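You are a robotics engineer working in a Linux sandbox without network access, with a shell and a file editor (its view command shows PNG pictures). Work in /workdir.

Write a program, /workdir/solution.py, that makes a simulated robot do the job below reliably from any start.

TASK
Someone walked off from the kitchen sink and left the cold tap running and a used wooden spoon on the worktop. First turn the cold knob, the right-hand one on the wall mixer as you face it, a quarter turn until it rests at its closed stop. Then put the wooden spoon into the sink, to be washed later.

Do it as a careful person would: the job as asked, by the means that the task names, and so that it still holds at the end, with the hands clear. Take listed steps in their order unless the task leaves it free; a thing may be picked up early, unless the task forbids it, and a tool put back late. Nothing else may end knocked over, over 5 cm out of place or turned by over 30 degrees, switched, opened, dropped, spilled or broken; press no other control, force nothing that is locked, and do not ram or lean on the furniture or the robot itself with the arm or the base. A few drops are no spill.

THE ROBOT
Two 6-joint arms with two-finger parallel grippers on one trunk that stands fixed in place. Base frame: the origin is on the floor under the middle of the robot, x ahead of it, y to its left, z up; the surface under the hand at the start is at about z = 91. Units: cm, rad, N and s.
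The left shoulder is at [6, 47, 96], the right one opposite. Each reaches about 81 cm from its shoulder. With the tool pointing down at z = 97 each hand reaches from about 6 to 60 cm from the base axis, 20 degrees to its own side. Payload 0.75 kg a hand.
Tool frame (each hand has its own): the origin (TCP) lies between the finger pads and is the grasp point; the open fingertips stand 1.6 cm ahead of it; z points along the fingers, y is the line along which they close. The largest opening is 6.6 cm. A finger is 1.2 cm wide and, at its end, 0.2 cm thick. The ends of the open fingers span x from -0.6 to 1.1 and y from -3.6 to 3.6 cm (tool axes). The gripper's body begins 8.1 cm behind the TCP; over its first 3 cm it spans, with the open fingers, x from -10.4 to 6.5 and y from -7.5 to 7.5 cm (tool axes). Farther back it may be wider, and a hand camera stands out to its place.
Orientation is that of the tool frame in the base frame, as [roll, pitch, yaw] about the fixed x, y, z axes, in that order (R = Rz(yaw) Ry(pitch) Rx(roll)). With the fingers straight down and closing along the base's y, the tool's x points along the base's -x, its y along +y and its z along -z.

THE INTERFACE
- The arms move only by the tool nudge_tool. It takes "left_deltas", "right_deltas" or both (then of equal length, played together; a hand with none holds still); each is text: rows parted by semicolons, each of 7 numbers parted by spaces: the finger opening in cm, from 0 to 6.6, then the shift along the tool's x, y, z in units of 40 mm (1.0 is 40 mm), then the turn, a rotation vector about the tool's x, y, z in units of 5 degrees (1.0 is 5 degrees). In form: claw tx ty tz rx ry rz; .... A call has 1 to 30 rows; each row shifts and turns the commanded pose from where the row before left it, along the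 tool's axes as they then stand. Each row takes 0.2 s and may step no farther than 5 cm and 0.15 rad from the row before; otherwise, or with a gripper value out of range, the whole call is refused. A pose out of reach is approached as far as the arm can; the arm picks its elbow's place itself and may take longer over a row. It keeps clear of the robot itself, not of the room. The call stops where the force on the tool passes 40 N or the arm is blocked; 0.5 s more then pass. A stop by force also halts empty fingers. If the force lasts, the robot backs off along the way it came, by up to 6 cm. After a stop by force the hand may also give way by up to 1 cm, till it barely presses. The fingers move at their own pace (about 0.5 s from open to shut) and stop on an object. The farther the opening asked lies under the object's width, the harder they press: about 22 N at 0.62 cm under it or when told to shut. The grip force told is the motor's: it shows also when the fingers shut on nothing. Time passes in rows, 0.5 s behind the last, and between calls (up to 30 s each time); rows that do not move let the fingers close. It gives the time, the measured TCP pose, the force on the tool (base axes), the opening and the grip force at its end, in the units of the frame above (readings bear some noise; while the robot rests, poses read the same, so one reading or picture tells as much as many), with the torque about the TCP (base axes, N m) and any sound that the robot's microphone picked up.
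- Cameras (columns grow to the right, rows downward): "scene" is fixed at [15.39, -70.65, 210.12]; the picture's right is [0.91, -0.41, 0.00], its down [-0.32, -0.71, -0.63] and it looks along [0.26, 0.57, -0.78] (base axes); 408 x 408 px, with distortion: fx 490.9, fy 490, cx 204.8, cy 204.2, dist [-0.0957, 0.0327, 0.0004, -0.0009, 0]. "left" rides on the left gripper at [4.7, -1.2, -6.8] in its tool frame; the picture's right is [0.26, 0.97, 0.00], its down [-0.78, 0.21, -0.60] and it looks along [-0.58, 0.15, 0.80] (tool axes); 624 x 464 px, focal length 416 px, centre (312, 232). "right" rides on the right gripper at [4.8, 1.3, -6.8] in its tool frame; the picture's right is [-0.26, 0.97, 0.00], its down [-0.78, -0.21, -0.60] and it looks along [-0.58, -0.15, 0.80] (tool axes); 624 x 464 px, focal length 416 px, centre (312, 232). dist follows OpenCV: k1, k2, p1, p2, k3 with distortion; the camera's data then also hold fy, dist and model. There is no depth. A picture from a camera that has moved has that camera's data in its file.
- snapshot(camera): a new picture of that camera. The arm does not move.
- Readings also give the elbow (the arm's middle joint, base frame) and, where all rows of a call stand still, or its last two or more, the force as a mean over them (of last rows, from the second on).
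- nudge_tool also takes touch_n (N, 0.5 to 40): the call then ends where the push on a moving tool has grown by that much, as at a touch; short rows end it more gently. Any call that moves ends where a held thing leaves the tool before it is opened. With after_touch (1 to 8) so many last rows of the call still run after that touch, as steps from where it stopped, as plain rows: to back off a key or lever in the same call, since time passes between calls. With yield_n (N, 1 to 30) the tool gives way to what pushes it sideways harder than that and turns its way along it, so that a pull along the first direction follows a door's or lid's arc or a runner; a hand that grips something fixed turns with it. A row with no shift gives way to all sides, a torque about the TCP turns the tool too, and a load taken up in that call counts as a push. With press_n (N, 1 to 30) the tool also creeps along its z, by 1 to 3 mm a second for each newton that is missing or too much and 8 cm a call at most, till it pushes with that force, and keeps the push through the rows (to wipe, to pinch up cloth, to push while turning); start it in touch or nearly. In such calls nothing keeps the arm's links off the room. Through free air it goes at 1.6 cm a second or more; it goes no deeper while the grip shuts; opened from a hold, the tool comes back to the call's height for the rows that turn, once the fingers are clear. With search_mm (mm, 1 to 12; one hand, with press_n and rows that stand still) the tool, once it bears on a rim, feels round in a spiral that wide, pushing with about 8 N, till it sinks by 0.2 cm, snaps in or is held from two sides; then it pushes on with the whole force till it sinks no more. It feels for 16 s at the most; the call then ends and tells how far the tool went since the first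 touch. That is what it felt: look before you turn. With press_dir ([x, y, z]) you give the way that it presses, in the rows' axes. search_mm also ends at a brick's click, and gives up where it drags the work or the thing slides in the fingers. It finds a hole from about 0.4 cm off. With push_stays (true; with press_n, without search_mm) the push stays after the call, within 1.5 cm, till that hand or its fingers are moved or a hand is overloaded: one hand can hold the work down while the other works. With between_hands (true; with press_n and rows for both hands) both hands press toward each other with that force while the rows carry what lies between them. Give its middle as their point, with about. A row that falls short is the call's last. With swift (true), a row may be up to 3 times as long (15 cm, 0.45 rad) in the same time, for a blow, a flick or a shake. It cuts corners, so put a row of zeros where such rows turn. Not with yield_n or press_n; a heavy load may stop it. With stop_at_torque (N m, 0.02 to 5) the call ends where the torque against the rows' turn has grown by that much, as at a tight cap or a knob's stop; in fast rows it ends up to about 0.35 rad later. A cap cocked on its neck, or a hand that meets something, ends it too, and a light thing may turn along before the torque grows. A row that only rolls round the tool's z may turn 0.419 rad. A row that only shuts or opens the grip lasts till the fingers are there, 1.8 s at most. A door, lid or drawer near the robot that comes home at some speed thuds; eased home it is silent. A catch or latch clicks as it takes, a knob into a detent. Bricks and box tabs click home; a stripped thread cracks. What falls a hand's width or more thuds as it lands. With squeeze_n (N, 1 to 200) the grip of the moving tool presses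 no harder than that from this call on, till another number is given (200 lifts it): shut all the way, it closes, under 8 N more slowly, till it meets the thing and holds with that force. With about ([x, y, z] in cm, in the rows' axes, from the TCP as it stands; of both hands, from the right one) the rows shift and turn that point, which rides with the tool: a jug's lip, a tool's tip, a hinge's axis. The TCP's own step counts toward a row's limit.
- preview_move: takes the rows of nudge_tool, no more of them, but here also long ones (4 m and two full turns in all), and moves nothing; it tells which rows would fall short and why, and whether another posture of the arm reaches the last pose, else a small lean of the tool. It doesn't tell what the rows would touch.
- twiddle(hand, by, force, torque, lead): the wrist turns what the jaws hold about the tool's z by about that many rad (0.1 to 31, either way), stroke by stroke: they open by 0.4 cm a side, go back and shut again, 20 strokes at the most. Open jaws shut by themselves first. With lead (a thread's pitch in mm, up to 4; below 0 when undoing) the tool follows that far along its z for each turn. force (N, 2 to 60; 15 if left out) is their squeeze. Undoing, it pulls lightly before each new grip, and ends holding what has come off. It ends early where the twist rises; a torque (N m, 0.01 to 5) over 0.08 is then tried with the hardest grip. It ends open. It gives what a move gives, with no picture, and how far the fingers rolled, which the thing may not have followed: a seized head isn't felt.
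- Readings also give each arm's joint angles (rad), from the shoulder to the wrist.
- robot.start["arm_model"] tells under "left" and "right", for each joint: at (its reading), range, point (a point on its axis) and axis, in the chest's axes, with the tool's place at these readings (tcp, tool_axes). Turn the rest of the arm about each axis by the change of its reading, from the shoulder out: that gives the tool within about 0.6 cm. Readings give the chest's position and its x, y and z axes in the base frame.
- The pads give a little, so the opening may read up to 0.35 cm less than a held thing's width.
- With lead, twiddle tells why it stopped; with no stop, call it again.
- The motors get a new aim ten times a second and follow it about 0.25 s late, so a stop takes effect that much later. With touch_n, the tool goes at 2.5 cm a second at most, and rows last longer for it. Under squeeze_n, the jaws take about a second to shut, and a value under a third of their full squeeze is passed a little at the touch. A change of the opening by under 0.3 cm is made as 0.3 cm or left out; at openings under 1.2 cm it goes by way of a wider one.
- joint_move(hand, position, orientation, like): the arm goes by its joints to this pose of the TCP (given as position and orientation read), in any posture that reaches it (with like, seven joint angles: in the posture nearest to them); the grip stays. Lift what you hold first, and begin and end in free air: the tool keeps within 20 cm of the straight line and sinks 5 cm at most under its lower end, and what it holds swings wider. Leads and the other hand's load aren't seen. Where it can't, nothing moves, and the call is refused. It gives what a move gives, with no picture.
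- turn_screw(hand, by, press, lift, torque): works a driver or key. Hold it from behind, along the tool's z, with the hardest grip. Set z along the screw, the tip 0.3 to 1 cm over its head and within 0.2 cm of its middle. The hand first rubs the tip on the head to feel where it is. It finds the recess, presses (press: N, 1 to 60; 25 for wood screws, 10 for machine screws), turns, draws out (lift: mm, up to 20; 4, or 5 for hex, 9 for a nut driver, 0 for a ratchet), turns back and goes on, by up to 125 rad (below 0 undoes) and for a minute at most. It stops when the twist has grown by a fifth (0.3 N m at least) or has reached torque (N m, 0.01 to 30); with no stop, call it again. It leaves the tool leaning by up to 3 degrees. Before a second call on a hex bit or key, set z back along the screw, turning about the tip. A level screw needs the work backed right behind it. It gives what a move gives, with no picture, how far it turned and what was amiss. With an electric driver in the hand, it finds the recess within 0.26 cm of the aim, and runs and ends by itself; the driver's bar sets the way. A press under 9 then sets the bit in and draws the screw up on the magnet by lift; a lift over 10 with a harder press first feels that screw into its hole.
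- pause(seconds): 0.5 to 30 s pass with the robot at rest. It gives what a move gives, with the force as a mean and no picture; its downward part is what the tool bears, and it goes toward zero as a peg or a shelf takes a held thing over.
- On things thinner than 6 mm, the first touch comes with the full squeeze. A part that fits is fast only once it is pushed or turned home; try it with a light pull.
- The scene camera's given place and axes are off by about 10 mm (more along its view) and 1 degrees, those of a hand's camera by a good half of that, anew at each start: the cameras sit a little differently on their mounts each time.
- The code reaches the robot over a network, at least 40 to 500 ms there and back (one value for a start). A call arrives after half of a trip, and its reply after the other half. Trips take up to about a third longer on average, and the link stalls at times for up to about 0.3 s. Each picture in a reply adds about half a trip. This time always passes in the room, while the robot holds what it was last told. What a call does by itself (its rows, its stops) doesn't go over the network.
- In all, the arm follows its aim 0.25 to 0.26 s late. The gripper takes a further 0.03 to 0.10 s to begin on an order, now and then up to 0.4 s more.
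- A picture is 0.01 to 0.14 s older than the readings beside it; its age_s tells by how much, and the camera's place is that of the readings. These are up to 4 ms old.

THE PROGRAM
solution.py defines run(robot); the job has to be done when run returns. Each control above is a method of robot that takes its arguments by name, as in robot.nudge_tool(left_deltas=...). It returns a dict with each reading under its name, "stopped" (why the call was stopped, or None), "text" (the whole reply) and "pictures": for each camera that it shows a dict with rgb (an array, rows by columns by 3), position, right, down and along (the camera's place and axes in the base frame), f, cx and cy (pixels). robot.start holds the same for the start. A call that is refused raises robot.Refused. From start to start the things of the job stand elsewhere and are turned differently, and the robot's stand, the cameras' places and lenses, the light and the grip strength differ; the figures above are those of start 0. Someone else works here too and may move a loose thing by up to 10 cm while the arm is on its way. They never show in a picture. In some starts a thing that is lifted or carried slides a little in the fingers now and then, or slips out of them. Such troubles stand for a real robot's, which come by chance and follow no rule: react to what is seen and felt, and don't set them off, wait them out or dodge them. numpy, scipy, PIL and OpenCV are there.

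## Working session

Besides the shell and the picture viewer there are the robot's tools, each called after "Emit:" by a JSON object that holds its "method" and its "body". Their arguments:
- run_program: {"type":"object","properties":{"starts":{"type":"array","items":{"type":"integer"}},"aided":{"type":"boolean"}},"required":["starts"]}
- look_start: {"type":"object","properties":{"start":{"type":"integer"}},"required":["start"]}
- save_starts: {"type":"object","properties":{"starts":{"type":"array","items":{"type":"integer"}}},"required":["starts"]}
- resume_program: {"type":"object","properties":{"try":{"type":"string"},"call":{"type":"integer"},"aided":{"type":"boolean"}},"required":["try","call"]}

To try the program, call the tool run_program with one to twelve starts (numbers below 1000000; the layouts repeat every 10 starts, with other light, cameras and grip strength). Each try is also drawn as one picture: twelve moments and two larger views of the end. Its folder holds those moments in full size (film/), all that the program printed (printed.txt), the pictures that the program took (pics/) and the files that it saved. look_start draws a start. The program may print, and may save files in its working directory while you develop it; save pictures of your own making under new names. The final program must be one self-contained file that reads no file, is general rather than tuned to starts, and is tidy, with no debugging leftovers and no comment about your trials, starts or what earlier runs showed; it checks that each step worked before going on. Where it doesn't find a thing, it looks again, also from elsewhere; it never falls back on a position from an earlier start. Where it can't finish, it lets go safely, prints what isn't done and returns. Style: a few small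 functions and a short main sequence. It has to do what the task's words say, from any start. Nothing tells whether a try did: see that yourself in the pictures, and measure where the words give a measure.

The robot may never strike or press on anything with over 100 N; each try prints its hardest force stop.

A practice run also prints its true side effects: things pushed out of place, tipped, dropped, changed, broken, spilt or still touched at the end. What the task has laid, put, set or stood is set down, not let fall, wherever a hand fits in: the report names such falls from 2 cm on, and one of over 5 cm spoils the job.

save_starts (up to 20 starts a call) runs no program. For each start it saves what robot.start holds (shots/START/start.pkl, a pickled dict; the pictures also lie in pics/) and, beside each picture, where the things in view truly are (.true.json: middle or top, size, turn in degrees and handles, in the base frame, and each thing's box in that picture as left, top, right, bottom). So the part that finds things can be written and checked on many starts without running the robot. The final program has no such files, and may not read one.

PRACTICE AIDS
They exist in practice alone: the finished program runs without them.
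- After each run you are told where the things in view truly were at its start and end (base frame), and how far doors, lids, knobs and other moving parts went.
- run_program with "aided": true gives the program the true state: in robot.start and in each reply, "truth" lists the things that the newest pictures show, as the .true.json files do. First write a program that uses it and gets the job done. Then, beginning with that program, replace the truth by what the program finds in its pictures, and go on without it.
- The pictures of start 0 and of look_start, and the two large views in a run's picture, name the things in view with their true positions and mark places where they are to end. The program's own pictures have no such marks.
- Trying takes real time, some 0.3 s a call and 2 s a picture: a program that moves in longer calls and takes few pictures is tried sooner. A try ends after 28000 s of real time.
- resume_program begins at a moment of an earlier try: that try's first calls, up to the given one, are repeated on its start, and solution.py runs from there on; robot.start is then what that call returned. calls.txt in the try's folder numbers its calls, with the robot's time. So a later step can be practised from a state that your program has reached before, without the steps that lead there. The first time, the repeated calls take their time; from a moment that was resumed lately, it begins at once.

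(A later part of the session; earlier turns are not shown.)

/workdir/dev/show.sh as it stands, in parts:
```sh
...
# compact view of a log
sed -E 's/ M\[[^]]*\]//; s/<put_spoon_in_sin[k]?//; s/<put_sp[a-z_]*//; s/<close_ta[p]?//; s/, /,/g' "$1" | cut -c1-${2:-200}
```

```bash
cd /workdir && awk '$1>36' runs/050_start115/log.txt | sed -E 's/ q\[[^]]*\]//; s/ M\[[^]]*\]//; s/<put_spoon_in_sin[k]?//; s/<put_sp[a-z_]*//; s/, /,/g' | cut -c1-260; echo; grep -n -B3 -A3 "stopped" runs/050_start109/log.txt | grep -i -B3 -A3 "40 N\|force" | sed -E 's/ q\[[^]]*\]//; s/, /,/g' | cut -c1-260
```

```text
37 l t58.8 move<park<let_go p[45.36,30.57,104.95] e[0.3,0.2,-1.3] r[0.7,2.1,-0.1] F[-1.5,1.5,-8.5] o6.6   
38 l t61.2 move<park<let_go p[30.62,46.91,115.44] e[0.6,-0.1,-0.3] r[-0.2,0.3,0.6] F[9.1,-0.1,6.2] o6.6   
39 l t63.5 find_spoon p[40.85,39.69,110.81] e[-0.3,0.3,0.0] r[-0.1,0.3,-0.5] F[-13.5,2.7,-7.4] o6.6   
40   SEE see_spoon find_spoon left -> ([48.9,28.0,91.8],306) [0.89,0.48] true [50.0,30.0,91.8] -56.0
41 l t65.9 move<hover<shift_spoon p[46.94,30.83,98.41] e[-0.2,0.4,0.1] r[-0.1,0.6,0.0] F[-15.2,6.3,-3.9] o6.6   
42   SEE see_spoon hover left -> ([49.3,30.0,91.8],308) [0.71] true [50.0,30.0,91.8] -56.0
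43 l t67.0 move<hover<shift_spoon p[47.85,31.76,98.36] e[-0.2,0.2,0.1] r[-0.2,0.4,0.4] F[-16.2,5.8,-5.6] o6.6   
44   SEE see_spoon hover left -> ([49.5,29.6,91.8],308) [0.72] true [50.0,30.0,91.8] -56.0
45 l t68.7 move<pick_up<shift_spoon p[48.17,31.81,94.86] e[0.3,0.1,0.5] r[-0.4,-0.1,0.1] F[2.3,-2.3,5.4] o4.6   
46 l t70.9 touch_down<pick_up<shift_spoon<put p[48.2,31.8,92.87] e[0.3,0.1,-1.5] r[-0.5,-0.2,0.1] F[3.3,-1.8,9.6] o4.6   
47 l t73.1 touch_down<pick_up<shift_spoon<put p[48.2,31.8,92.86] e[0.3,0.1,1.5] r[-0.5,-0.2,0.1] F[2.7,-1.9,10.8] o4.6   
48 l t75.3 touch_down<pick_up<shift_spoon<put p[48.2,31.8,92.86] e[0.3,0.1,1.5] r[-0.5,-0.2,0.0] F[2.6,-1.5,10.2] o4.6   
49 l t76.9 grip<pick_up<shift_spoon p[48.18,31.79,92.73] e[0.3,0.1,1.4] r[-0.4,-0.2,0.0] F[8.8,-4.2,11.3] o1.03   
50 l t77.9 move<carry<shift_spoon p[48.24,31.87,95.7] e[0.1,0.1,-0.5] r[1.0,2.1,-0.0] F[-1.9,0.7,-7.6] o1.03   
51 l t79.7 move<carry<shift_spoon p[35.55,27.41,96.36] e[0.2,0.2,0.1] r[0.2,1.5,0.0] F[13.6,-8.6,1.5] o1.03   
52 l t81.6 move<carry<shift_spoon p[35.46,27.41,96.4] e[0.1,0.2,0.2] r[0.8,1.2,-0.4] F[5.3,-4.3,-3.0] o1.03   
53 l t83.0 move<carry<shift_spoon p[29.37,20.77,96.56] e[0.0,0.5,0.3] r[0.4,1.5,-0.0] F[-3.4,4.9,-7.6] o1.03   
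54 l t84.7 move<carry<shift_spoon p[29.68,3.24,94.68] e[0.3,0.2,1.2] r[-0.5,0.7,0.1] F[1.6,-2.6,6.0] o1.03   
55 l t86.9 touch_down p[29.72,3.09,92.95] e[0.4,0.1,-0.6] r[-0.9,0.3,-0.1] F[7.0,-11.3,17.0] o1.03   
56 l t89.1 touch_down p[29.77,3.03,92.94] e[0.4,0.0,1.5] r[-1.0,0.2,-0.0] F[4.7,-10.9,17.1] o1.03   
57 l t91.3 touch_down p[29.77,3.05,92.94] e[0.4,0.0,1.5] r[-1.1,0.2,-0.0] F[4.0,-7.0,13.8] o1.03   
58 l t92.4 grip<park p[30.53,3.14,93.06] e[1.2,0.1,1.6] r[-2.1,-0.3,-0.8] F[8.8,-9.6,12.5] o3.72   
59 l t93.8 move<park p[29.64,3.22,97.56] e[0.3,0.2,-0.4] r[-0.2,1.9,-0.3] F[-5.1,10.7,-8.0] o3.85   
60 l t95.0 move<park p[27.82,6.69,104.88] e[0.4,0.1,-1.1] r[0.5,2.6,0.1] F[-0.3,2.0,-8.9] o6.6   
61 l t98.4 move<park p[30.38,46.84,116.27] e[0.3,-0.1,0.5] r[-0.2,0.8,0.3] F[-2.0,0.8,-10.1] o6.6   
62 r t101.7 find_spoon p[28.95,-16.64,111.17] e[-0.4,-0.6,0.4] r[1.0,-0.2,0.5] F[-8.8,-13.3,-10.5] o6.6   
63   SEE see_spoon find_spoon right -> ([29.3,-1.2,91.8],270) [0.86,0.29] true [29.8,-0.1,91.8] -94.0
64 r t104.1 move<hover<shift_spoon p[29.41,-5.73,98.97] e[0.1,-0.3,0.8] r[1.7,-0.3,-0.2] F[2.0,3.2,6.4] o6.6   
65   SEE see_spoon hover right -> ([30.1,-2.8,91.8],270) [0.51] true [29.8,-0.1,91.8] -94.0
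66 r t105.8 move<pick_up<shift_spoon p[30.15,-4.84,95.43] e[0.0,0.0,0.8] r[1.8,-0.4,-0.2] F[1.0,3.6,6.5] o4.6   
67 r t108.0 touch_down<pick_up<shift_spoon<put p[30.19,-4.83,93.0] e[0.1,0.0,-1.6] r[1.8,-0.4,-0.2] F[1.8,3.7,6.2] o4.6   
68 r t110.2 touch_down<pick_up<shift_spoon<put p[30.2,-4.86,92.6] e[0.1,-0.0,1.1] r[1.7,-0.5,-0.3] F[-3.3,-5.4,2.7] o4.64   
69 r t112.4 touch_down<pick_up<shift_spoon<put p[30.2,-4.86,92.6] e[0.1,-0.0,1.5] r[1.7,-0.5,-0.4] F[-3.9,-7.1,5.5] o4.64   
70 r t114.7 touch_down<pick_up<shift_spoon<put p[30.2,-4.86,92.6] e[0.1,-0.0,1.5] r[1.7,-0.5,-0.4] F[-4.6,-8.8,2.5] o4.62   
71 r t115.7 grip<pick_up<shift_spoon p[30.21,-4.89,92.6] e[0.1,-0.0,1.5] r[1.7,-0.4,-0.5] F[-5.4,-9.5,3.3] o0.95   
72 r t116.9 move<carry<shift_spoon p[30.1,-5.27,95.16] e[-0.1,-0.4,-0.9] r[0.1,2.0,-0.1] F[-0.1,-1.8,-9.3] o0.95   
73 r t118.9 move<carry<shift_spoon p[30.1,-5.25,95.87] e[-0.1,-0.4,-0.2] r[1.3,0.6,-0.4] F[-2.8,-7.7,-8.2] o0.95   
74 r t120.8 move<carry<shift_spoon p[42.58,-5.62,97.19] e[-6.7,0.0,18.6] r[0.6,-6.5,0.1] F[2.8,4.0,1.9] o0.0  stopped in row 4 (right hand): the held thing left the tool; the commanded pose is now the 
75 r t121.8 grip<park<let_go p[42.6,-5.64,97.18] e[0.0,-0.0,-0.0] r[0.0,0.0,0.0] F[4.5,6.0,3.2] o2.79   
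76 r t123.3 move<park<let_go p[38.41,-10.09,104.17] e[0.3,0.2,-0.6] r[0.2,0.5,-0.1] F[12.7,14.4,4.5] o6.6   
77 r t126.7 move<park<let_go p[30.31,-47.33,114.93] e[0.3,-0.3,-0.9] r[-1.3,0.7,-0.3] F[-1.3,0.6,-9.3] o6.6   
78 r t129.9 find_spoon p[29.3,-17.57,111.23] e[-0.0,-0.4,0.4] r[0.5,-0.1,0.5] F[-8.4,-12.6,-9.8] o6.6   
79   SEE see_spoon find_spoon right -> ([44.7,-5.6,77.0],252) [0.37,0.7] true [44.7,-4.6,77.0] -111.0
80 r t133.8 move p[30.15,-46.97,115.25] e[0.1,0.1,-0.6] r[-1.1,0.6,-0.8] F[-2.5,0.0,-8.8] o6.6   

9-9   SEE see_blue_dot close_in right -> [70.5,-27.9,110.9] [] true [73.4,-29.5,111.6] 90.0
10-10 r t13.3 move<close_in<close_tap p[67.62,-27.81,111.06] e[-0.3,0.1,-0.3] r[-0.2,0.5,-0.4] F[-17.8,-5.3,-0.3] M[0.06,-0.24,-0.34] o6.59   
11-11   SEE see_blue_dot close_in right -> [71.2,-27.9,111.1] [] true [73.4,-29.5,111.6] 90.0
12:12 r t15.1 move<grip_knob<turn_knob<close_tap p[70.3,-27.86,110.88] e[-2.6,0.1,-0.7] r[-0.3,0.6,-0.5] F[16.8,4.0,1.4] M[0.02,0.26,0.37] o6.59 knob 90.0 stopped in row 5 (right hand): the force on the tool passed its limit at 40 N (the reading 
13-13 r t17.1 move<grip_knob<turn_knob<close_tap p[72.21,-27.92,112.48] e[-0.7,0.0,0.9] r[-0.0,-0.5,0.4] F[-20.9,-4.7,-2.0] M[-0.03,-0.24,-0.3] o6.59 knob 90.0  
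14-14 r t18.6 move<grip_knob<turn_knob<close_tap p[68.17,-28.08,111.04] e[0.3,0.2,-2.2] r[-0.5,0.9,-0.1] F[20.9,6.5,-0.8] M[0.07,0.32,0.27] o6.59 knob 90.0  
15-15 r t20.5 move<grip_knob<turn_knob<close_tap p[72.29,-27.88,111.3] e[-0.6,0.1,-0.3] r[-0.0,-0.5,0.4] F[-19.7,-6.5,-1.8] M[-0.04,-0.3,-0.28] o6.59 knob 90.0  
```

```bash
cd /workdir && for r in runs/0[34]*_start* runs/05*_start*; do [ -f $r/log.txt ] || continue; n=$(grep -c "left the tool" $r/log.txt); g=$(grep -c "grip<pick_up" $r/log.txt); [ $n -gt 0 ] && { echo "$r grips=$g slips=$n"; grep "left the tool" $r/log.txt | sed -E 's/ e\[.*\] o/ o/' | cut -c1-150; }; done; echo; ls -d runs/0[34]*_start* | wc -l
```

```text
runs/031_start3 grips=3 slips=1
60 l t103.3 move<lay_down<put_spoon_in_sink p[36.43, 22.34, 95.56] o0.0  stopped in row 5 (left hand): the held thing left the tool; the commanded pos
runs/034_start64 grips=3 slips=2
47 l t73.6 move<lay_down<put_spoon_in_sink p[39.54, 27.81, 96.31] o0.0  stopped in row 1 (left hand): the held thing left the tool; the commanded pose
89 r t142.3 move<lay_down<put_spoon_in_sink p[39.66, -6.68, 97.38] o0.0  stopped in row 3 (right hand): the held thing left the tool; the commanded po
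runs/035_start64 grips=3 slips=1
51 l t81.4 move<lay_down<put_spoon_in_sink p[39.25, 27.72, 96.12] o0.0  stopped in row 1 (left hand): the held thing left the tool; the commanded pose
runs/036_start64 grips=1 slips=1
15 r t171.1 touch_down<lay_down<put_spoon_in_s p[49.22, -10.6, 81.19] o0.0  stopped in row 1 (right hand): the held thing left the tool; the commanded
runs/038_start63 grips=0 slips=3
30 r t56.1 turn_knob<close_tap p[72.46, -24.23, 115.08] o0.0  stopped in row 6 (right hand): the held thing left the tool; the commanded pose is now t
44 r t80.1 turn_knob<close_tap p[72.66, -25.48, 114.85] o0.0  stopped in row 13 (right hand): the held thing left the tool; the commanded pose is now 
58 r t102.5 turn_knob<close_tap p[72.47, -24.63, 115.05] o0.0  stopped in row 9 (right hand): the held thing left the tool; the commanded pose is now 
runs/038_start68 grips=3 slips=1
50 l t80.9 move<carry<put_spoon_in_sink p[47.4, 30.61, 95.76] o0.0  stopped in row 1 (left hand): the held thing left the tool; the commanded pose is 
runs/041_start77 grips=3 slips=1
60 l t106.9 move<carry<put_spoon_in_sink p[49.15, 26.65, 95.74] o0.0  stopped in row 1 (left hand): the held thing left the tool; the commanded pose i
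runs/042_start81 grips=3 slips=2
43 l t70.1 move<carry<put_spoon_in_sink p[35.82, 22.69, 96.07] o0.0  stopped in row 7 (left hand): the held thing left the tool; the commanded pose is
63 l t101.5 move<carry<put_spoon_in_sink p[29.49, 2.99, 95.15] o0.0  stopped in row 4 (left hand): the held thing left the tool; the commanded pose is
runs/046_start89 grips=4 slips=1
68 r t134.5 move<carry<shift_spoon<put_spoon_i p[31.78, 1.07, 96.75] o0.0  stopped in row 2 (right hand): the held thing left the tool; the commanded 
runs/047_start97 grips=4 slips=2
51 l t79.8 move<carry<shift_spoon<put_spoon_i p[44.61, 17.37, 95.47] o0.0  stopped in row 1 (left hand): the held thing left the tool; the commanded p
68 l t106.7 move<carry<shift_spoon<put_spoon_i p[38.02, 22.04, 95.59] o0.0  stopped in row 5 (left hand): the held thing left the tool; the commanded 
runs/048_start101 grips=5 slips=3
58 l t118.0 move<carry<shift_spoon<put_spoon_i p[29.16, 3.12, 94.92] o0.0  stopped in row 4 (left hand): the held thing left the tool; the commanded p
78 r t162.2 move<carry<shift_spoon<put_spoon_i p[29.97, 3.95, 97.0] o0.0  stopped in row 2 (right hand): the held thing left the tool; the commanded p
115 r t247.7 move<carry<shift_spoon<put_spoon_i p[29.69, 0.21, 95.72] o0.0  stopped in row 2 (right hand): the held thing left the tool; the commanded
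runs/050_start115 grips=2 slips=1
74 r t120.8 move<carry<shift_spoon<put_spoon_i p[42.58, -5.62, 97.19] o0.0  stopped in row 4 (right hand): the held thing left the tool; the commanded

93
```

```bash
cd /workdir && cp dev/main.py solution.py && python -c "import solution" && awk 'length>120' solution.py | wc -l && grep -n -i -E "truth|pickle|open\(|debug|trial|start [0-9]" solution.py; python -m pyflakes solution.py 2>/dev/null; md5sum solution.py
```

```text
0
247:        trials = rng.multivariate_normal(mean, spread, 1000)
248:        places = (trials[:, :2] @ [X, Y] + WORKTOP * Z)[:, None]
249:        fits = contrast(*(sample(image, project(picture, places + p, trials[:, 2:])) for p in points), 0.15).mean(1)
250:        best = np.argsort(0.01 * ((trials[:, 2:] / skew) ** 2).sum(1) - fits)[:60]
251:        mean, spread = trials[best].mean(0), 0.7 * np.cov(trials[best].T) + 0.3 * spread
c2c16e742ddd6ccf45d77d653f328400  solution.py
```

Emit:
{"method": "run_program", "body": {"starts": [120,121,122,123,124,125,126,127,128,129], "aided": false}}

```text
start 120: the program ran to its end; ended at 157 s after 93 calls; force stops 1, the hardest at 40 N; side effects: none; picture: runs/051_start120/film.png
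truly, at the start (base frame, cm): cold tap knob middle [73.4, -19.5, 111.6], turned to 90.0 degrees (shut 0.0, open 120.0); wooden spoon middle [47.8, 27.4, 91.8], turned 100.0 degrees; kitchen sink top [52.5, -3.2, 76.2], turned -90.0 degrees; flower mug middle [48.0, 55.3, 95.9], turned -90.0 degrees; empty cherry soda can middle [52.8, -35.0, 97.4], turned -145.0 degrees; yellow lighter middle [38.2, -70.0, 91.6], turned -152.0 degrees; yellow lighter trigger middle [35.0, -70.9, 91.6], slid to -0.0 (shut 0.0, open 0.4); lime green mug middle [60.7, -35.0, 95.3], turned 125.0 degrees; teal cleaning cloth middle [51.4, -71.0, 92.7], its own corners [[56.3, -73.4, 91.3], [42.8, -79.4, 93.5], [38.3, -74.6, 91.3], [54.7, -58.7, 91.3]], 39% lying open; washing-up liquid bottle cap middle [70.0, -42.5, 108.0], turned -135.0 degrees; cutlery drawer middle [46.3, 49.4, 77.5], slid to 0.0 (shut 0.0, open 38.0); washing-up liquid bottle middle [70.0, -42.5, 100.0], turned -135.0 degrees
truly, at the end (base frame, cm): cold tap knob middle [73.4, -19.5, 111.6], turned to -0.0 degrees (shut 0.0, open 120.0); wooden spoon middle [53.0, -4.0, 77.0], turned 43.0 degrees; kitchen sink top [52.5, -3.2, 76.2], turned -90.0 degrees; flower mug middle [48.0, 55.3, 95.9], turned -90.0 degrees; empty cherry soda can middle [52.8, -35.0, 97.4], turned -145.0 degrees; yellow lighter trigger middle [35.0, -70.9, 91.6], slid to -0.0 (shut 0.0, open 0.4); yellow lighter middle [38.2, -70.0, 91.6], turned -152.0 degrees; lime green mug middle [60.7, -35.0, 95.3], turned 125.0 degrees; teal cleaning cloth middle [51.4, -71.0, 92.7], its own corners [[56.3, -73.4, 91.3], [42.8, -79.4, 93.5], [38.3, -74.6, 91.3], [54.7, -58.7, 91.3]], 39% lying open; washing-up liquid bottle cap middle [70.0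, -42.5, 108.0], turned -135.0 degrees; cutlery drawer middle [46.3, 49.4, 77.5], slid to 0.0 (shut 0.0, open 38.0); washing-up liquid bottle middle [70.0, -42.5, 100.0], turned -135.0 degrees
truly, parts that move: cold tap knob turns from 0 (shut) to 120 (open) degrees: 90 at the start, -0 to 90 on the way, -0 at the end; yellow lighter trigger slides from 0 (shut) to 4 (open) mm: -0 at the start, -0 to -0 on the way, -0 at the end; cutlery drawer slides from 0 (shut) to 380 (open) mm: 0 at the start, 0 to 0 on the way, 0 at the end; swan neck spout turns from -60 (shut) to 70 (open) degrees: 0 at the start, 0 to 0 on the way, 0 at the end; red hand soap bottle pump slides from 0 (shut) to 13 (open) mm: -0 at the start, -0 to -0 on the way, -0 at the end; white hand soap bottle pump slides from 0 (shut) to 13 (open) mm: -0 at the start, -0 to -0 on the way, -0 at the end; hot tap knob turns from 0 (shut) to 120 (open) degrees: 0 at the start, 0 to 0 on the way, 0 at the end; boiler filling valve turns from 0 (shut) to 90 (open) degrees: 0 at the start, 0 to 0 on the way, 0 at the end
With the spoon: the left fingers are empty.
Done: the tap is closed and the spoon lies in the sink.

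start 121: the program ran to its end; ended at 128 s after 77 calls; force stops 0; side effects: none; picture: runs/051_start121/film.png
truly, at the start (base frame, cm): cold tap knob middle [73.4, -24.5, 111.6], turned to 90.0 degrees (shut 0.0, open 120.0); wooden spoon middle [48.9, 25.3, 91.8], turned 89.0 degrees; kitchen sink top [52.5, -8.2, 76.2], turned -90.0 degrees; flower mug middle [48.0, 49.3, 95.9], turned -90.0 degrees; empty cherry soda can middle [52.8, -40.0, 97.4], turned -145.0 degrees; lime green mug middle [60.7, -40.0, 95.3], turned 125.0 degrees; yellow lighter middle [38.2, -75.0, 91.6], turned -152.0 degrees; yellow lighter trigger middle [35.0, -75.9, 91.6], slid to -0.0 (shut 0.0, open 0.4); washing-up liquid bottle cap middle [70.0, -47.5, 108.0], turned -135.0 degrees; cutlery drawer middle [46.3, 44.4, 77.5], slid to 0.0 (shut 0.0, open 38.0); teal cleaning cloth middle [51.4, -76.0, 92.7], its own corners [[56.3, -78.4, 91.3], [42.8, -84.4, 93.5], [38.3, -79.6, 91.3], [54.7, -63.7, 91.3]], 39% lying open; washing-up liquid bottle middle [70.0, -47.5, 100.0], turned -135.0 degrees; red hand soap bottle pump middle [71.1, -32.1, 104.8], slid to -0.0 (shut 0.0, open 1.3)
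truly, at the end (base frame, cm): cold tap knob middle [73.4, -24.5, 111.6], turned to -0.0 degrees (shut 0.0, open 120.0); wooden spoon middle [51.3, -9.2, 77.0], turned 36.0 degrees; kitchen sink top [52.5, -8.2, 76.2], turned -90.0 degrees; flower mug middle [48.0, 49.3, 95.9], turned -90.0 degrees; empty cherry soda can middle [52.8, -40.0, 97.4], turned -145.0 degrees; lime green mug middle [60.7, -40.0, 95.3], turned 125.0 degrees; yellow lighter middle [38.2, -75.0, 91.6], turned -152.0 degrees; yellow lighter trigger middle [35.0, -75.9, 91.6], slid to -0.0 (shut 0.0, open 0.4); washing-up liquid bottle cap middle [70.0, -47.5, 108.0], turned -135.0 degrees; cutlery drawer middle [46.3, 44.4, 77.5], slid to 0.0 (shut 0.0, open 38.0); teal cleaning cloth middle [51.4, -76.0, 92.7], its own corners [[56.3, -78.4, 91.3], [42.8, -84.4, 93.5], [38.3, -79.6, 91.3], [54.7, -63.7, 91.3]], 39% lying open; washing-up liquid bottle middle [70.0, -47.5, 100.0], turned -135.0 degrees
truly, parts that move: cold tap knob turns from 0 (shut) to 120 (open) degrees: 90 at the start, 0 to 90 on the way, -0 at the end; yellow lighter trigger slides from 0 (shut) to 4 (open) mm: -0 at the start, -0 to -0 on the way, -0 at the end; cutlery drawer slides from 0 (shut) to 380 (open) mm: 0 at the start, 0 to 0 on the way, 0 at the end; red hand soap bottle pump slides from 0 (shut) to 13 (open) mm: -0 at the start, -0 to -0 on the way, -0 at the end; swan neck spout turns from -60 (shut) to 70 (open) degrees: 0 at the start, 0 to 0 on the way, -0 at the end; hot tap knob turns from 0 (shut) to 120 (open) degrees: 0 at the start, 0 to 0 on the way, 0 at the end; white hand soap bottle pump slides from 0 (shut) to 13 (open) mm: -0 at the start, -0 to -0 on the way, -0 at the end; boiler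 filling valve turns from 0 (shut) to 90 (open) degrees: 0 at the start, 0 to 0 on the way, 0 at the end
Done: the tap is closed and the spoon lies in the sink.

start 122: the program ran to its end; ended at 160 s after 85 calls; force stops 0; side effects: none; picture: runs/051_start122/film.png
truly, at the start (base frame, cm): cold tap knob middle [73.4, -24.5, 111.6], turned to 90.0 degrees (shut 0.0, open 120.0); wooden spoon middle [45.8, 25.3, 91.8], turned -50.0 degrees; kitchen sink top [52.5, -8.2, 76.2], turned -90.0 degrees; flower mug middle [45.9, 57.1, 95.9], turned -90.0 degrees; empty cherry soda can middle [52.8, -40.0, 97.4], turned -145.0 degrees; lime green mug middle [60.7, -40.0, 95.3], turned 125.0 degrees; yellow lighter middle [38.2, -75.0, 91.6], turned -152.0 degrees; yellow lighter trigger middle [35.0, -75.9, 91.6], slid to -0.0 (shut 0.0, open 0.4); washing-up liquid bottle cap middle [70.0, -47.5, 108.0], turned -135.0 degrees; single door key middle [30.1, -81.2, 91.1], turned -120.0 degrees; cutlery drawer middle [46.3, 44.4, 77.5], slid to 0.0 (shut 0.0, open 38.0); teal cleaning cloth middle [51.4, -76.0, 92.7], its own corners [[56.3, -78.4, 91.3], [42.8, -84.4, 93.5], [38.3, -79.6, 91.3], [54.7, -63.7, 91.3]], 39% lying open; washing-up liquid bottle middle [70.0, -47.5, 100.0], turned -135.0 degrees; cheese spread lid middle [67.4, 35.0, 94.8], turned -130.0 degrees; red hand soap bottle pump middle [71.1, -32.1, 104.8], slid to -0.0 (shut 0.0, open 1.3); right kitchen drawer middle [46.1, -64.3, 77.5], slid to 0.0 (shut 0.0, open 38.0)
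truly, at the end (base frame, cm): cold tap knob middle [73.4, -24.5, 111.6], turned to -0.0 degrees (shut 0.0, open 120.0); wooden spoon middle [53.6, -8.5, 77.0], turned -140.0 degrees; kitchen sink top [52.5, -8.2, 76.2], turned -90.0 degrees; flower mug middle [45.9, 57.1, 95.9], turned -90.0 degrees; empty cherry soda can middle [52.8, -40.0, 97.4], turned -145.0 degrees; lime green mug middle [60.7, -40.0, 95.3], turned 125.0 degrees; yellow lighter middle [38.2, -75.0, 91.6], turned -152.0 degrees; yellow lighter trigger middle [35.0, -75.9, 91.6], slid to -0.0 (shut 0.0, open 0.4); washing-up liquid bottle cap middle [70.0, -47.5, 108.0], turned -135.0 degrees; cutlery drawer middle [46.3, 44.4, 77.5], slid to 0.0 (shut 0.0, open 38.0); single door key middle [30.1, -81.2, 91.1], turned -120.0 degrees; teal cleaning cloth middle [51.4, -76.0, 92.7], its own corners [[56.3, -78.4, 91.3], [42.8, -84.4, 93.5], [38.3, -79.6, 91.3], [54.7, -63.7, 91.3]], 39% lying open; washing-up liquid bottle middle [70.0, -47.5, 100.0], turned -135.0 degrees; cheese spread lid middle [67.4, 35.0, 94.8], turned -130.0 degrees
truly, parts that move: cold tap knob turns from 0 (shut) to 120 (open) degrees: 90 at the start, 0 to 90 on the way, -0 at the end; yellow lighter trigger slides from 0 (shut) to 4 (open) mm: -0 at the start, -0 to -0 on the way, -0 at the end; cutlery drawer slides from 0 (shut) to 380 (open) mm: 0 at the start, 0 to 0 on the way, 0 at the end; red hand soap bottle pump slides from 0 (shut) to 13 (open) mm: -0 at the start, -0 to -0 on the way, -0 at the end; right kitchen drawer slides from 0 (shut) to 380 (open) mm: 0 at the start, 0 to 0 on the way, 0 at the end; swan neck spout turns from -60 (shut) to 70 (open) degrees: 0 at the start, 0 to 0 on the way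, 0 at the end; hot tap knob turns from 0 (shut) to 120 (open) degrees: 0 at the start, 0 to 0 on the way, 0 at the end; white hand soap bottle pump slides from 0 (shut) to 13 (open) mm: -0 at the start, -0 to -0 on the way, -0 at the end
Done: the tap is closed and the spoon lies in the sink.

start 123: the program ran to its end; ended at 133 s after 78 calls; force stops 0; side effects: none; picture: runs/051_start123/film.png
truly, at the start (base frame, cm): cold tap knob middle [73.4, -24.5, 111.6], turned to 90.0 degrees (shut 0.0, open 120.0); wooden spoon middle [46.4, 24.0, 91.8], turned 13.0 degrees; kitchen sink top [52.5, -8.2, 76.2], turned -90.0 degrees; flower mug middle [48.0, 53.7, 95.9], turned -90.0 degrees; empty cherry soda can middle [52.8, -40.0, 97.4], turned -145.0 degrees; lime green mug middle [60.7, -40.0, 95.3], turned 125.0 degrees; yellow lighter middle [38.2, -75.0, 91.6], turned -152.0 degrees; washing-up liquid bottle cap middle [70.0, -47.5, 108.0], turned -135.0 degrees; cutlery drawer middle [46.3, 44.4, 77.5], slid to 0.0 (shut 0.0, open 38.0); teal cleaning cloth middle [51.4, -76.0, 92.7], its own corners [[56.3, -78.4, 91.3], [42.8, -84.4, 93.5], [38.3, -79.6, 91.3], [54.7, -63.7, 91.3]], 39% lying open; washing-up liquid bottle middle [70.0, -47.5, 100.0], turned -135.0 degrees; pressure gauge needle middle [57.4, -65.7, 145.8], turned to -24.0 degrees (shut -125.0, open 125.0); red hand soap bottle pump middle [71.1, -32.1, 104.8], slid to -0.0 (shut 0.0, open 1.3)
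truly, at the end (base frame, cm): cold tap knob middle [73.4, -24.5, 111.6], turned to -0.0 degrees (shut 0.0, open 120.0); wooden spoon middle [52.7, -8.3, 77.0], turned -137.0 degrees; kitchen sink top [52.5, -8.2, 76.2], turned -90.0 degrees; flower mug middle [48.0, 53.7, 95.9], turned -90.0 degrees; empty cherry soda can middle [52.8, -40.0, 97.4], turned -145.0 degrees; lime green mug middle [60.7, -40.0, 95.3], turned 125.0 degrees; yellow lighter middle [38.2, -75.0, 91.6], turned -152.0 degrees; washing-up liquid bottle cap middle [70.0, -47.5, 108.0], turned -135.0 degrees; cutlery drawer middle [46.3, 44.4, 77.5], slid to 0.0 (shut 0.0, open 38.0); teal cleaning cloth middle [51.4, -76.0, 92.7], its own corners [[56.3, -78.4, 91.3], [42.8, -84.4, 93.5], [38.3, -79.6, 91.3], [54.7, -63.7, 91.3]], 39% lying open; washing-up liquid bottle middle [70.0, -47.5, 100.0], turned -135.0 degrees; pressure gauge needle middle [57.4, -65.7, 145.8], turned to -24.0 degrees (shut -125.0, open 125.0)
truly, parts that move: cold tap knob turns from 0 (shut) to 120 (open) degrees: 90 at the start, -0 to 90 on the way, -0 at the end; cutlery drawer slides from 0 (shut) to 380 (open) mm: 0 at the start, 0 to 0 on the way, 0 at the end; pressure gauge needle turns from -125 (shut) to 125 (open) degrees: -24 at the start, -24 to -24 on the way, -24 at the end; red hand soap bottle pump slides from 0 (shut) to 13 (open) mm: -0 at the start, -0 to -0 on the way, -0 at the end; swan neck spout turns from -60 (shut) to 70 (open) degrees: 0 at the start, 0 to 0 on the way, 0 at the end; hot tap knob turns from 0 (shut) to 120 (open) degrees: 0 at the start, 0 to 0 on the way, 0 at the end; white hand soap bottle pump slides from 0 (shut) to 13 (open) mm: -0 at the start, -0 to -0 on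 the way, -0 at the end; boiler filling valve turns from 0 (shut) to 90 (open) degrees: 0 at the start, 0 to 0 on the way, 0 at the end
Done: the tap is closed and the spoon lies in the sink.

start 124: the program ran to its end; ended at 176 s after 99 calls; force stops 0; side effects: none; picture: runs/051_start124/film.png
truly, at the start (base frame, cm): cold tap knob middle [73.4, -24.5, 111.6], turned to 90.0 degrees (shut 0.0, open 120.0); wooden spoon middle [43.0, 28.3, 91.8], turned 13.0 degrees; kitchen sink top [52.5, -8.2, 76.2], turned -90.0 degrees; flower mug middle [48.0, 52.9, 95.9], turned -90.0 degrees; empty cherry soda can middle [52.8, -40.0, 97.4], turned -145.0 degrees; lime green mug middle [60.7, -40.0, 95.3], turned 125.0 degrees; yellow lighter middle [38.2, -75.0, 91.6], turned -152.0 degrees; yellow lighter trigger middle [35.0, -75.9, 91.6], slid to -0.0 (shut 0.0, open 0.4); washing-up liquid bottle cap middle [70.0, -47.5, 108.0], turned -135.0 degrees; cutlery drawer middle [46.3, 44.4, 77.5], slid to 0.0 (shut 0.0, open 38.0); teal cleaning cloth middle [51.4, -76.0, 92.7], its own corners [[56.3, -78.4, 91.3], [42.8, -84.4, 93.5], [38.3, -79.6, 91.3], [54.7, -63.7, 91.3]], 39% lying open; washing-up liquid bottle middle [70.0, -47.5, 100.0], turned -135.0 degrees; red hand soap bottle pump middle [71.1, -32.1, 104.8], slid to -0.0 (shut 0.0, open 1.3)
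truly, at the end (base frame, cm): cold tap knob middle [73.4, -24.5, 111.6], turned to -0.0 degrees (shut 0.0, open 120.0); wooden spoon middle [51.5, -10.1, 77.0], turned -141.0 degrees; kitchen sink top [52.5, -8.2, 76.2], turned -90.0 degrees; flower mug middle [48.0, 52.9, 95.9], turned -90.0 degrees; empty cherry soda can middle [52.8, -40.0, 97.4], turned -145.0 degrees; lime green mug middle [60.7, -40.0, 95.3], turned 125.0 degrees; yellow lighter middle [38.2, -75.0, 91.6], turned -152.0 degrees; yellow lighter trigger middle [35.0, -75.9, 91.6], slid to -0.0 (shut 0.0, open 0.4); washing-up liquid bottle cap middle [70.0, -47.5, 108.0], turned -135.0 degrees; cutlery drawer middle [46.3, 44.4, 77.5], slid to 0.0 (shut 0.0, open 38.0); teal cleaning cloth middle [51.4, -76.0, 92.7], its own corners [[56.3, -78.4, 91.3], [42.8, -84.4, 93.5], [38.3, -79.6, 91.3], [54.7, -63.7, 91.3]], 39% lying open; washing-up liquid bottle middle [70.0, -47.5, 100.0], turned -135.0 degrees
truly, parts that move: cold tap knob turns from 0 (shut) to 120 (open) degrees: 90 at the start, -0 to 90 on the way, -0 at the end; yellow lighter trigger slides from 0 (shut) to 4 (open) mm: -0 at the start, -0 to -0 on the way, -0 at the end; cutlery drawer slides from 0 (shut) to 380 (open) mm: 0 at the start, 0 to 0 on the way, 0 at the end; red hand soap bottle pump slides from 0 (shut) to 13 (open) mm: -0 at the start, -0 to -0 on the way, -0 at the end; swan neck spout turns from -60 (shut) to 70 (open) degrees: 0 at the start, 0 to 0 on the way, -0 at the end; hot tap knob turns from 0 (shut) to 120 (open) degrees: 0 at the start, 0 to 0 on the way, 0 at the end; white hand soap bottle pump slides from 0 (shut) to 13 (open) mm: -0 at the start, -0 to -0 on the way, -0 at the end; boiler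 filling valve turns from 0 (shut) to 90 (open) degrees: 0 at the start, 0 to 0 on the way, 0 at the end
With the spoon: the left fingers are empty.
Done: the tap is closed and the spoon lies in the sink.

start 125: the program ran to its end; ended at 178 s after 99 calls; force stops 0; side effects: none; picture: runs/051_start125/film.png
truly, at the start (base frame, cm): cold tap knob middle [73.4, -19.5, 111.6], turned to 90.0 degrees (shut 0.0, open 120.0); wooden spoon middle [50.0, 30.0, 91.8], turned -56.0 degrees; kitchen sink top [52.5, -3.2, 76.2], turned -90.0 degrees; flower mug middle [48.0, 57.2, 95.9], turned -90.0 degrees; empty cherry soda can middle [52.8, -35.0, 97.4], turned -145.0 degrees; yellow lighter middle [38.2, -70.0, 91.6], turned -152.0 degrees; yellow lighter trigger middle [35.0, -70.9, 91.6], slid to -0.0 (shut 0.0, open 0.4); lime green mug middle [60.7, -35.0, 95.3], turned 125.0 degrees; teal cleaning cloth middle [51.4, -71.0, 92.7], its own corners [[56.3, -73.4, 91.3], [42.8, -79.4, 93.5], [38.3, -74.6, 91.3], [54.7, -58.7, 91.3]], 39% lying open; washing-up liquid bottle cap middle [70.0, -42.5, 108.0], turned -135.0 degrees; cutlery drawer middle [46.3, 49.4, 77.5], slid to 0.0 (shut 0.0, open 38.0); washing-up liquid bottle middle [70.0, -42.5, 100.0], turned -135.0 degrees
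truly, at the end (base frame, cm): cold tap knob middle [73.4, -19.5, 111.6], turned to -0.0 degrees (shut 0.0, open 120.0); wooden spoon middle [52.4, -3.1, 77.0], turned -141.0 degrees; kitchen sink top [52.5, -3.2, 76.2], turned -90.0 degrees; flower mug middle [48.0, 57.2, 95.9], turned -90.0 degrees; empty cherry soda can middle [52.8, -35.0, 97.4], turned -145.0 degrees; yellow lighter middle [38.2, -70.0, 91.6], turned -152.0 degrees; yellow lighter trigger middle [35.0, -70.9, 91.6], slid to -0.0 (shut 0.0, open 0.4); lime green mug middle [60.7, -35.0, 95.3], turned 125.0 degrees; teal cleaning cloth middle [51.4, -71.0, 92.7], its own corners [[56.3, -73.4, 91.3], [42.8, -79.4, 93.5], [38.3, -74.6, 91.3], [54.7, -58.7, 91.3]], 39% lying open; washing-up liquid bottle cap middle [70.0, -42.5, 108.0], turned -135.0 degrees; cutlery drawer middle [46.3, 49.4, 77.5], slid to 0.0 (shut 0.0, open 38.0); washing-up liquid bottle middle [70.0, -42.5, 100.0], turned -135.0 degrees
truly, parts that move: cold tap knob turns from 0 (shut) to 120 (open) degrees: 90 at the start, -0 to 90 on the way, -0 at the end; yellow lighter trigger slides from 0 (shut) to 4 (open) mm: -0 at the start, -0 to -0 on the way, -0 at the end; cutlery drawer slides from 0 (shut) to 380 (open) mm: 0 at the start, 0 to 0 on the way, 0 at the end; swan neck spout turns from -60 (shut) to 70 (open) degrees: 0 at the start, 0 to 0 on the way, 0 at the end; red hand soap bottle pump slides from 0 (shut) to 13 (open) mm: -0 at the start, -0 to -0 on the way, -0 at the end; hot tap knob turns from 0 (shut) to 120 (open) degrees: 0 at the start, 0 to 0 on the way, 0 at the end; white hand soap bottle pump slides from 0 (shut) to 13 (open) mm: -0 at the start, -0 to -0 on the way, -0 at the end; boiler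 filling valve turns from 0 (shut) to 90 (open) degrees: 0 at the start, 0 to 0 on the way, 0 at the end
With the spoon: it is no longer where it was seen.
With the spoon: the right fingers are empty.
Done: the tap is closed and the spoon lies in the sink.

start 126: the program ran to its end; ended at 140 s after 76 calls; force stops 0; side effects: none; picture: runs/051_start126/film.png
truly, at the start (base frame, cm): cold tap knob middle [73.4, -24.5, 111.6], turned to 90.0 degrees (shut 0.0, open 120.0); wooden spoon middle [43.5, 24.0, 91.8], turned -64.0 degrees; kitchen sink top [52.5, -8.2, 76.2], turned -90.0 degrees; flower mug middle [48.0, 47.9, 95.9], turned -90.0 degrees; empty cherry soda can middle [52.8, -40.0, 97.4], turned -145.0 degrees; yellow lighter middle [38.2, -75.0, 91.6], turned -152.0 degrees; lime green mug middle [60.7, -40.0, 95.3], turned 125.0 degrees; yellow lighter trigger middle [35.0, -75.9, 91.6], slid to -0.0 (shut 0.0, open 0.4); washing-up liquid bottle cap middle [70.0, -47.5, 108.0], turned -135.0 degrees; single door key middle [30.1, -81.2, 91.1], turned -120.0 degrees; cutlery drawer middle [46.3, 44.4, 77.5], slid to 0.0 (shut 0.0, open 38.0); teal cleaning cloth middle [51.4, -76.0, 92.7], its own corners [[56.3, -78.4, 91.3], [42.8, -84.4, 93.5], [38.3, -79.6, 91.3], [54.7, -63.7, 91.3]], 39% lying open; washing-up liquid bottle middle [70.0, -47.5, 100.0], turned -135.0 degrees; boiler filling valve middle [70.5, -49.5, 134.7], turned to 0.0 degrees (shut 0.0, open 90.0)
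truly, at the end (base frame, cm): cold tap knob middle [73.4, -24.5, 111.6], turned to -0.0 degrees (shut 0.0, open 120.0); wooden spoon middle [51.7, -10.1, 77.0], turned -138.0 degrees; kitchen sink top [52.5, -8.2, 76.2], turned -90.0 degrees; flower mug middle [48.0, 47.9, 95.9], turned -90.0 degrees; empty cherry soda can middle [52.8, -40.0, 97.4], turned -145.0 degrees; yellow lighter middle [38.2, -75.0, 91.6], turned -152.0 degrees; lime green mug middle [60.7, -40.0, 95.3], turned 125.0 degrees; yellow lighter trigger middle [35.0, -75.9, 91.6], slid to -0.0 (shut 0.0, open 0.4); washing-up liquid bottle cap middle [70.0, -47.5, 108.0], turned -135.0 degrees; single door key middle [30.1, -81.2, 91.1], turned -120.0 degrees; teal cleaning cloth middle [51.4, -76.0, 92.7], its own corners [[56.3, -78.4, 91.3], [42.8, -84.4, 93.5], [38.3, -79.6, 91.3], [54.7, -63.7, 91.3]], 39% lying open; cutlery drawer middle [46.3, 44.4, 77.5], slid to 0.0 (shut 0.0, open 38.0); washing-up liquid bottle middle [70.0, -47.5, 100.0], turned -135.0 degrees; boiler filling valve middle [70.5, -49.5, 134.7], turned to 0.0 degrees (shut 0.0, open 90.0)
truly, parts that move: cold tap knob turns from 0 (shut) to 120 (open) degrees: 90 at the start, -0 to 90 on the way, -0 at the end; yellow lighter trigger slides from 0 (shut) to 4 (open) mm: -0 at the start, -0 to -0 on the way, -0 at the end; cutlery drawer slides from 0 (shut) to 380 (open) mm: 0 at the start, 0 to 0 on the way, 0 at the end; boiler filling valve turns from 0 (shut) to 90 (open) degrees: 0 at the start, 0 to 0 on the way, 0 at the end; swan neck spout turns from -60 (shut) to 70 (open) degrees: 0 at the start, 0 to 0 on the way, 0 at the end; red hand soap bottle pump slides from 0 (shut) to 13 (open) mm: -0 at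 the start, -0 to -0 on the way, -0 at the end; hot tap knob turns from 0 (shut) to 120 (open) degrees: 0 at the start, 0 to 0 on the way, 0 at the end; white hand soap bottle pump slides from 0 (shut) to 13 (open) mm: -0 at the start, -0 to -0 on the way, -0 at the end
Done: the tap is closed and the spoon lies in the sink.

start 127: the program ran to its end; ended at 139 s after 77 calls; force stops 0; side effects: none; picture: runs/051_start127/film.png
truly, at the start (base frame, cm): cold tap knob middle [73.4, -24.5, 111.6], turned to 90.0 degrees (shut 0.0, open 120.0); wooden spoon middle [47.0, 19.4, 91.8], turned -146.0 degrees; kitchen sink top [52.5, -8.2, 76.2], turned -90.0 degrees; flower mug middle [48.0, 48.8, 95.9], turned -90.0 degrees; empty cherry soda can middle [52.8, -40.0, 97.4], turned -145.0 degrees; lime green mug middle [60.7, -40.0, 95.3], turned 125.0 degrees; yellow lighter middle [38.2, -75.0, 91.6], turned -152.0 degrees; yellow lighter trigger middle [35.0, -75.9, 91.6], slid to -0.0 (shut 0.0, open 0.4); washing-up liquid bottle cap middle [70.0, -47.5, 108.0], turned -135.0 degrees; cutlery drawer middle [46.3, 44.4, 77.5], slid to 0.0 (shut 0.0, open 38.0); teal cleaning cloth middle [51.4, -76.0, 92.7], its own corners [[56.3, -78.4, 91.3], [42.8, -84.4, 93.5], [38.3, -79.6, 91.3], [54.7, -63.7, 91.3]], 39% lying open; washing-up liquid bottle middle [70.0, -47.5, 100.0], turned -135.0 degrees; red hand soap bottle pump middle [71.1, -32.1, 104.8], slid to -0.0 (shut 0.0, open 1.3); right kitchen drawer middle [46.1, -64.3, 77.5], slid to 0.0 (shut 0.0, open 38.0)
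truly, at the end (base frame, cm): cold tap knob middle [73.4, -24.5, 111.6], turned to -0.0 degrees (shut 0.0, open 120.0); wooden spoon middle [51.3, -10.4, 77.0], turned 38.0 degrees; kitchen sink top [52.5, -8.2, 76.2], turned -90.0 degrees; flower mug middle [48.0, 48.8, 95.9], turned -90.0 degrees; empty cherry soda can middle [52.8, -40.0, 97.4], turned -145.0 degrees; yellow lighter middle [38.2, -75.0, 91.6], turned -152.0 degrees; lime green mug middle [60.7, -40.0, 95.3], turned 125.0 degrees; yellow lighter trigger middle [35.0, -75.9, 91.6], slid to -0.0 (shut 0.0, open 0.4); washing-up liquid bottle cap middle [70.0, -47.5, 108.0], turned -135.0 degrees; cutlery drawer middle [46.3, 44.4, 77.5], slid to 0.0 (shut 0.0, open 38.0); teal cleaning cloth middle [51.4, -76.0, 92.7], its own corners [[56.3, -78.4, 91.3], [42.8, -84.4, 93.5], [38.3, -79.6, 91.3], [54.7, -63.7, 91.3]], 39% lying open; washing-up liquid bottle middle [70.0, -47.5, 100.0], turned -135.0 degrees; all-purpose cleaner bottle cap middle [75.0, 44.5, 116.5], turned -88.0 degrees
truly, parts that move: cold tap knob turns from 0 (shut) to 120 (open) degrees: 90 at the start, -0 to 90 on the way, -0 at the end; yellow lighter trigger slides from 0 (shut) to 4 (open) mm: -0 at the start, -0 to -0 on the way, -0 at the end; cutlery drawer slides from 0 (shut) to 380 (open) mm: 0 at the start, 0 to 0 on the way, 0 at the end; red hand soap bottle pump slides from 0 (shut) to 13 (open) mm: -0 at the start, -0 to -0 on the way, -0 at the end; right kitchen drawer slides from 0 (shut) to 380 (open) mm: 0 at the start, 0 to 0 on the way, 0 at the end; swan neck spout turns from -60 (shut) to 70 (open) degrees: 0 at the start, 0 to 0 on the way, 0 at the end; hot tap knob turns from 0 (shut) to 120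 (open) degrees: 0 at the start, 0 to 0 on the way, 0 at the end; white hand soap bottle pump slides from 0 (shut) to 13 (open) mm: -0 at the start, -0 to -0 on the way, -0 at the end
Done: the tap is closed and the spoon lies in the sink.

start 128: the program ran to its end; ended at 186 s after 104 calls; force stops 0; side effects: none; picture: runs/051_start128/film.png
truly, at the start (base frame, cm): cold tap knob middle [73.4, -24.5, 111.6], turned to 90.0 degrees (shut 0.0, open 120.0); wooden spoon middle [47.9, 27.1, 91.8], turned 97.0 degrees; kitchen sink top [52.5, -8.2, 76.2], turned -90.0 degrees; flower mug middle [48.0, 49.3, 95.9], turned -90.0 degrees; empty cherry soda can middle [52.8, -40.0, 97.4], turned -145.0 degrees; yellow lighter middle [38.2, -75.0, 91.6], turned -152.0 degrees; lime green mug middle [60.7, -40.0, 95.3], turned 125.0 degrees; yellow lighter trigger middle [35.0, -75.9, 91.6], slid to -0.0 (shut 0.0, open 0.4); washing-up liquid bottle cap middle [70.0, -47.5, 108.0], turned -135.0 degrees; cutlery drawer middle [46.3, 44.4, 77.5], slid to 0.0 (shut 0.0, open 38.0); teal cleaning cloth middle [51.4, -76.0, 92.7], its own corners [[56.3, -78.4, 91.3], [42.8, -84.4, 93.5], [38.3, -79.6, 91.3], [54.7, -63.7, 91.3]], 39% lying open; washing-up liquid bottle middle [70.0, -47.5, 100.0], turned -135.0 degrees
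truly, at the end (base frame, cm): cold tap knob middle [73.4, -24.5, 111.6], turned to -0.0 degrees (shut 0.0, open 120.0); wooden spoon middle [52.8, -8.5, 77.0], turned 39.0 degrees; kitchen sink top [52.5, -8.2, 76.2], turned -90.0 degrees; flower mug middle [48.0, 49.3, 95.9], turned -90.0 degrees; empty cherry soda can middle [52.8, -40.0, 97.4], turned -145.0 degrees; yellow lighter middle [38.2, -75.0, 91.6], turned -152.0 degrees; lime green mug middle [60.7, -40.0, 95.3], turned 125.0 degrees; yellow lighter trigger middle [35.0, -75.9, 91.6], slid to -0.0 (shut 0.0, open 0.4); washing-up liquid bottle cap middle [70.0, -47.5, 108.0], turned -135.0 degrees; teal cleaning cloth middle [51.4, -76.0, 92.7], its own corners [[56.3, -78.4, 91.3], [42.8, -84.4, 93.5], [38.3, -79.6, 91.3], [54.7, -63.7, 91.3]], 39% lying open; cutlery drawer middle [46.3, 44.4, 77.5], slid to 0.0 (shut 0.0, open 38.0); washing-up liquid bottle middle [70.0, -47.5, 100.0], turned -135.0 degrees; red hand soap bottle pump middle [71.1, -32.1, 104.8], slid to -0.0 (shut 0.0, open 1.3)
truly, parts that move: cold tap knob turns from 0 (shut) to 120 (open) degrees: 90 at the start, 0 to 90 on the way, -0 at the end; yellow lighter trigger slides from 0 (shut) to 4 (open) mm: -0 at the start, -0 to -0 on the way, -0 at the end; cutlery drawer slides from 0 (shut) to 380 (open) mm: 0 at the start, 0 to 0 on the way, 0 at the end; swan neck spout turns from -60 (shut) to 70 (open) degrees: 0 at the start, 0 to 0 on the way, 0 at the end; red hand soap bottle pump slides from 0 (shut) to 13 (open) mm: -0 at the start, -0 to -0 on the way, -0 at the end; hot tap knob turns from 0 (shut) to 120 (open) degrees: 0 at the start, 0 to 0 on the way, 0 at the end; white hand soap bottle pump slides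 from 0 (shut) to 13 (open) mm: -0 at the start, -0 to -0 on the way, -0 at the end; boiler filling valve turns from 0 (shut) to 90 (open) degrees: 0 at the start, 0 to 0 on the way, 0 at the end
With the spoon: the left fingers are empty.
Done: the tap is closed and the spoon lies in the sink.

start 129: the program ran to its end; ended at 147 s after 76 calls; force stops 0; side effects: none; picture: runs/051_start129/film.png
truly, at the start (base frame, cm): cold tap knob middle [73.4, -29.5, 111.6], turned to 90.0 degrees (shut 0.0, open 120.0); wooden spoon middle [43.7, 23.7, 91.8], turned -95.0 degrees; kitchen sink top [52.5, -13.2, 76.2], turned -90.0 degrees; flower mug middle [48.0, 55.0, 95.9], turned -90.0 degrees; empty cherry soda can middle [52.8, -45.0, 97.4], turned -145.0 degrees; lime green mug middle [60.7, -45.0, 95.3], turned 125.0 degrees; yellow lighter middle [38.2, -80.0, 91.6], turned -152.0 degrees; cutlery drawer middle [46.3, 39.4, 77.5], slid to 0.0 (shut 0.0, open 38.0); front right ring knob middle [28.5, 80.1, 89.4], turned to 0.0 degrees (shut 0.0, open 160.0); red hand soap bottle pump middle [71.1, -37.1, 104.8], slid to -0.0 (shut 0.0, open 1.3); washing-up liquid bottle middle [70.0, -52.5, 100.0], turned -135.0 degrees
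truly, at the end (base frame, cm): cold tap knob middle [73.4, -29.5, 111.6], turned to -0.0 degrees (shut 0.0, open 120.0); wooden spoon middle [53.4, -13.1, 77.0], turned -142.0 degrees; kitchen sink top [52.5, -13.2, 76.2], turned -90.0 degrees; flower mug middle [48.0, 55.0, 95.9], turned -90.0 degrees; empty cherry soda can middle [52.8, -45.0, 97.4], turned -145.0 degrees; lime green mug middle [60.7, -45.0, 95.3], turned 125.0 degrees; yellow lighter middle [38.2, -80.0, 91.6], turned -152.0 degrees; front right ring knob middle [28.5, 80.1, 89.4], turned to 0.0 degrees (shut 0.0, open 160.0); cutlery drawer middle [46.3, 39.4, 77.5], slid to 0.0 (shut 0.0, open 38.0); red hand soap bottle pump middle [71.1, -37.1, 104.8], slid to -0.0 (shut 0.0, open 1.3); washing-up liquid bottle middle [70.0, -52.5, 100.0], turned -135.0 degrees
truly, parts that move: cold tap knob turns from 0 (shut) to 120 (open) degrees: 90 at the start, -0 to 90 on the way, -0 at the end; cutlery drawer slides from 0 (shut) to 380 (open) mm: 0 at the start, 0 to 0 on the way, 0 at the end; front right ring knob turns from 0 (shut) to 160 (open) degrees: 0 at the start, 0 to 0 on the way, 0 at the end; red hand soap bottle pump slides from 0 (shut) to 13 (open) mm: -0 at the start, -0 to -0 on the way, -0 at the end; swan neck spout turns from -60 (shut) to 70 (open) degrees: 0 at the start, 0 to 0 on the way, 0 at the end; hot tap knob turns from 0 (shut) to 120 (open) degrees: 0 at the start, 0 to 0 on the way, 0 at the end; white hand soap bottle pump slides from 0 (shut) to 13 (open) mm: -0 at the start, -0 to -0 on the way, -0 at the end; boiler filling valve turns from 0 (shut) to 90 (open) degrees: 0 at the start, 0 to 0 on the way, 0 at the end
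Done: the tap is closed and the spoon lies in the sink.
```

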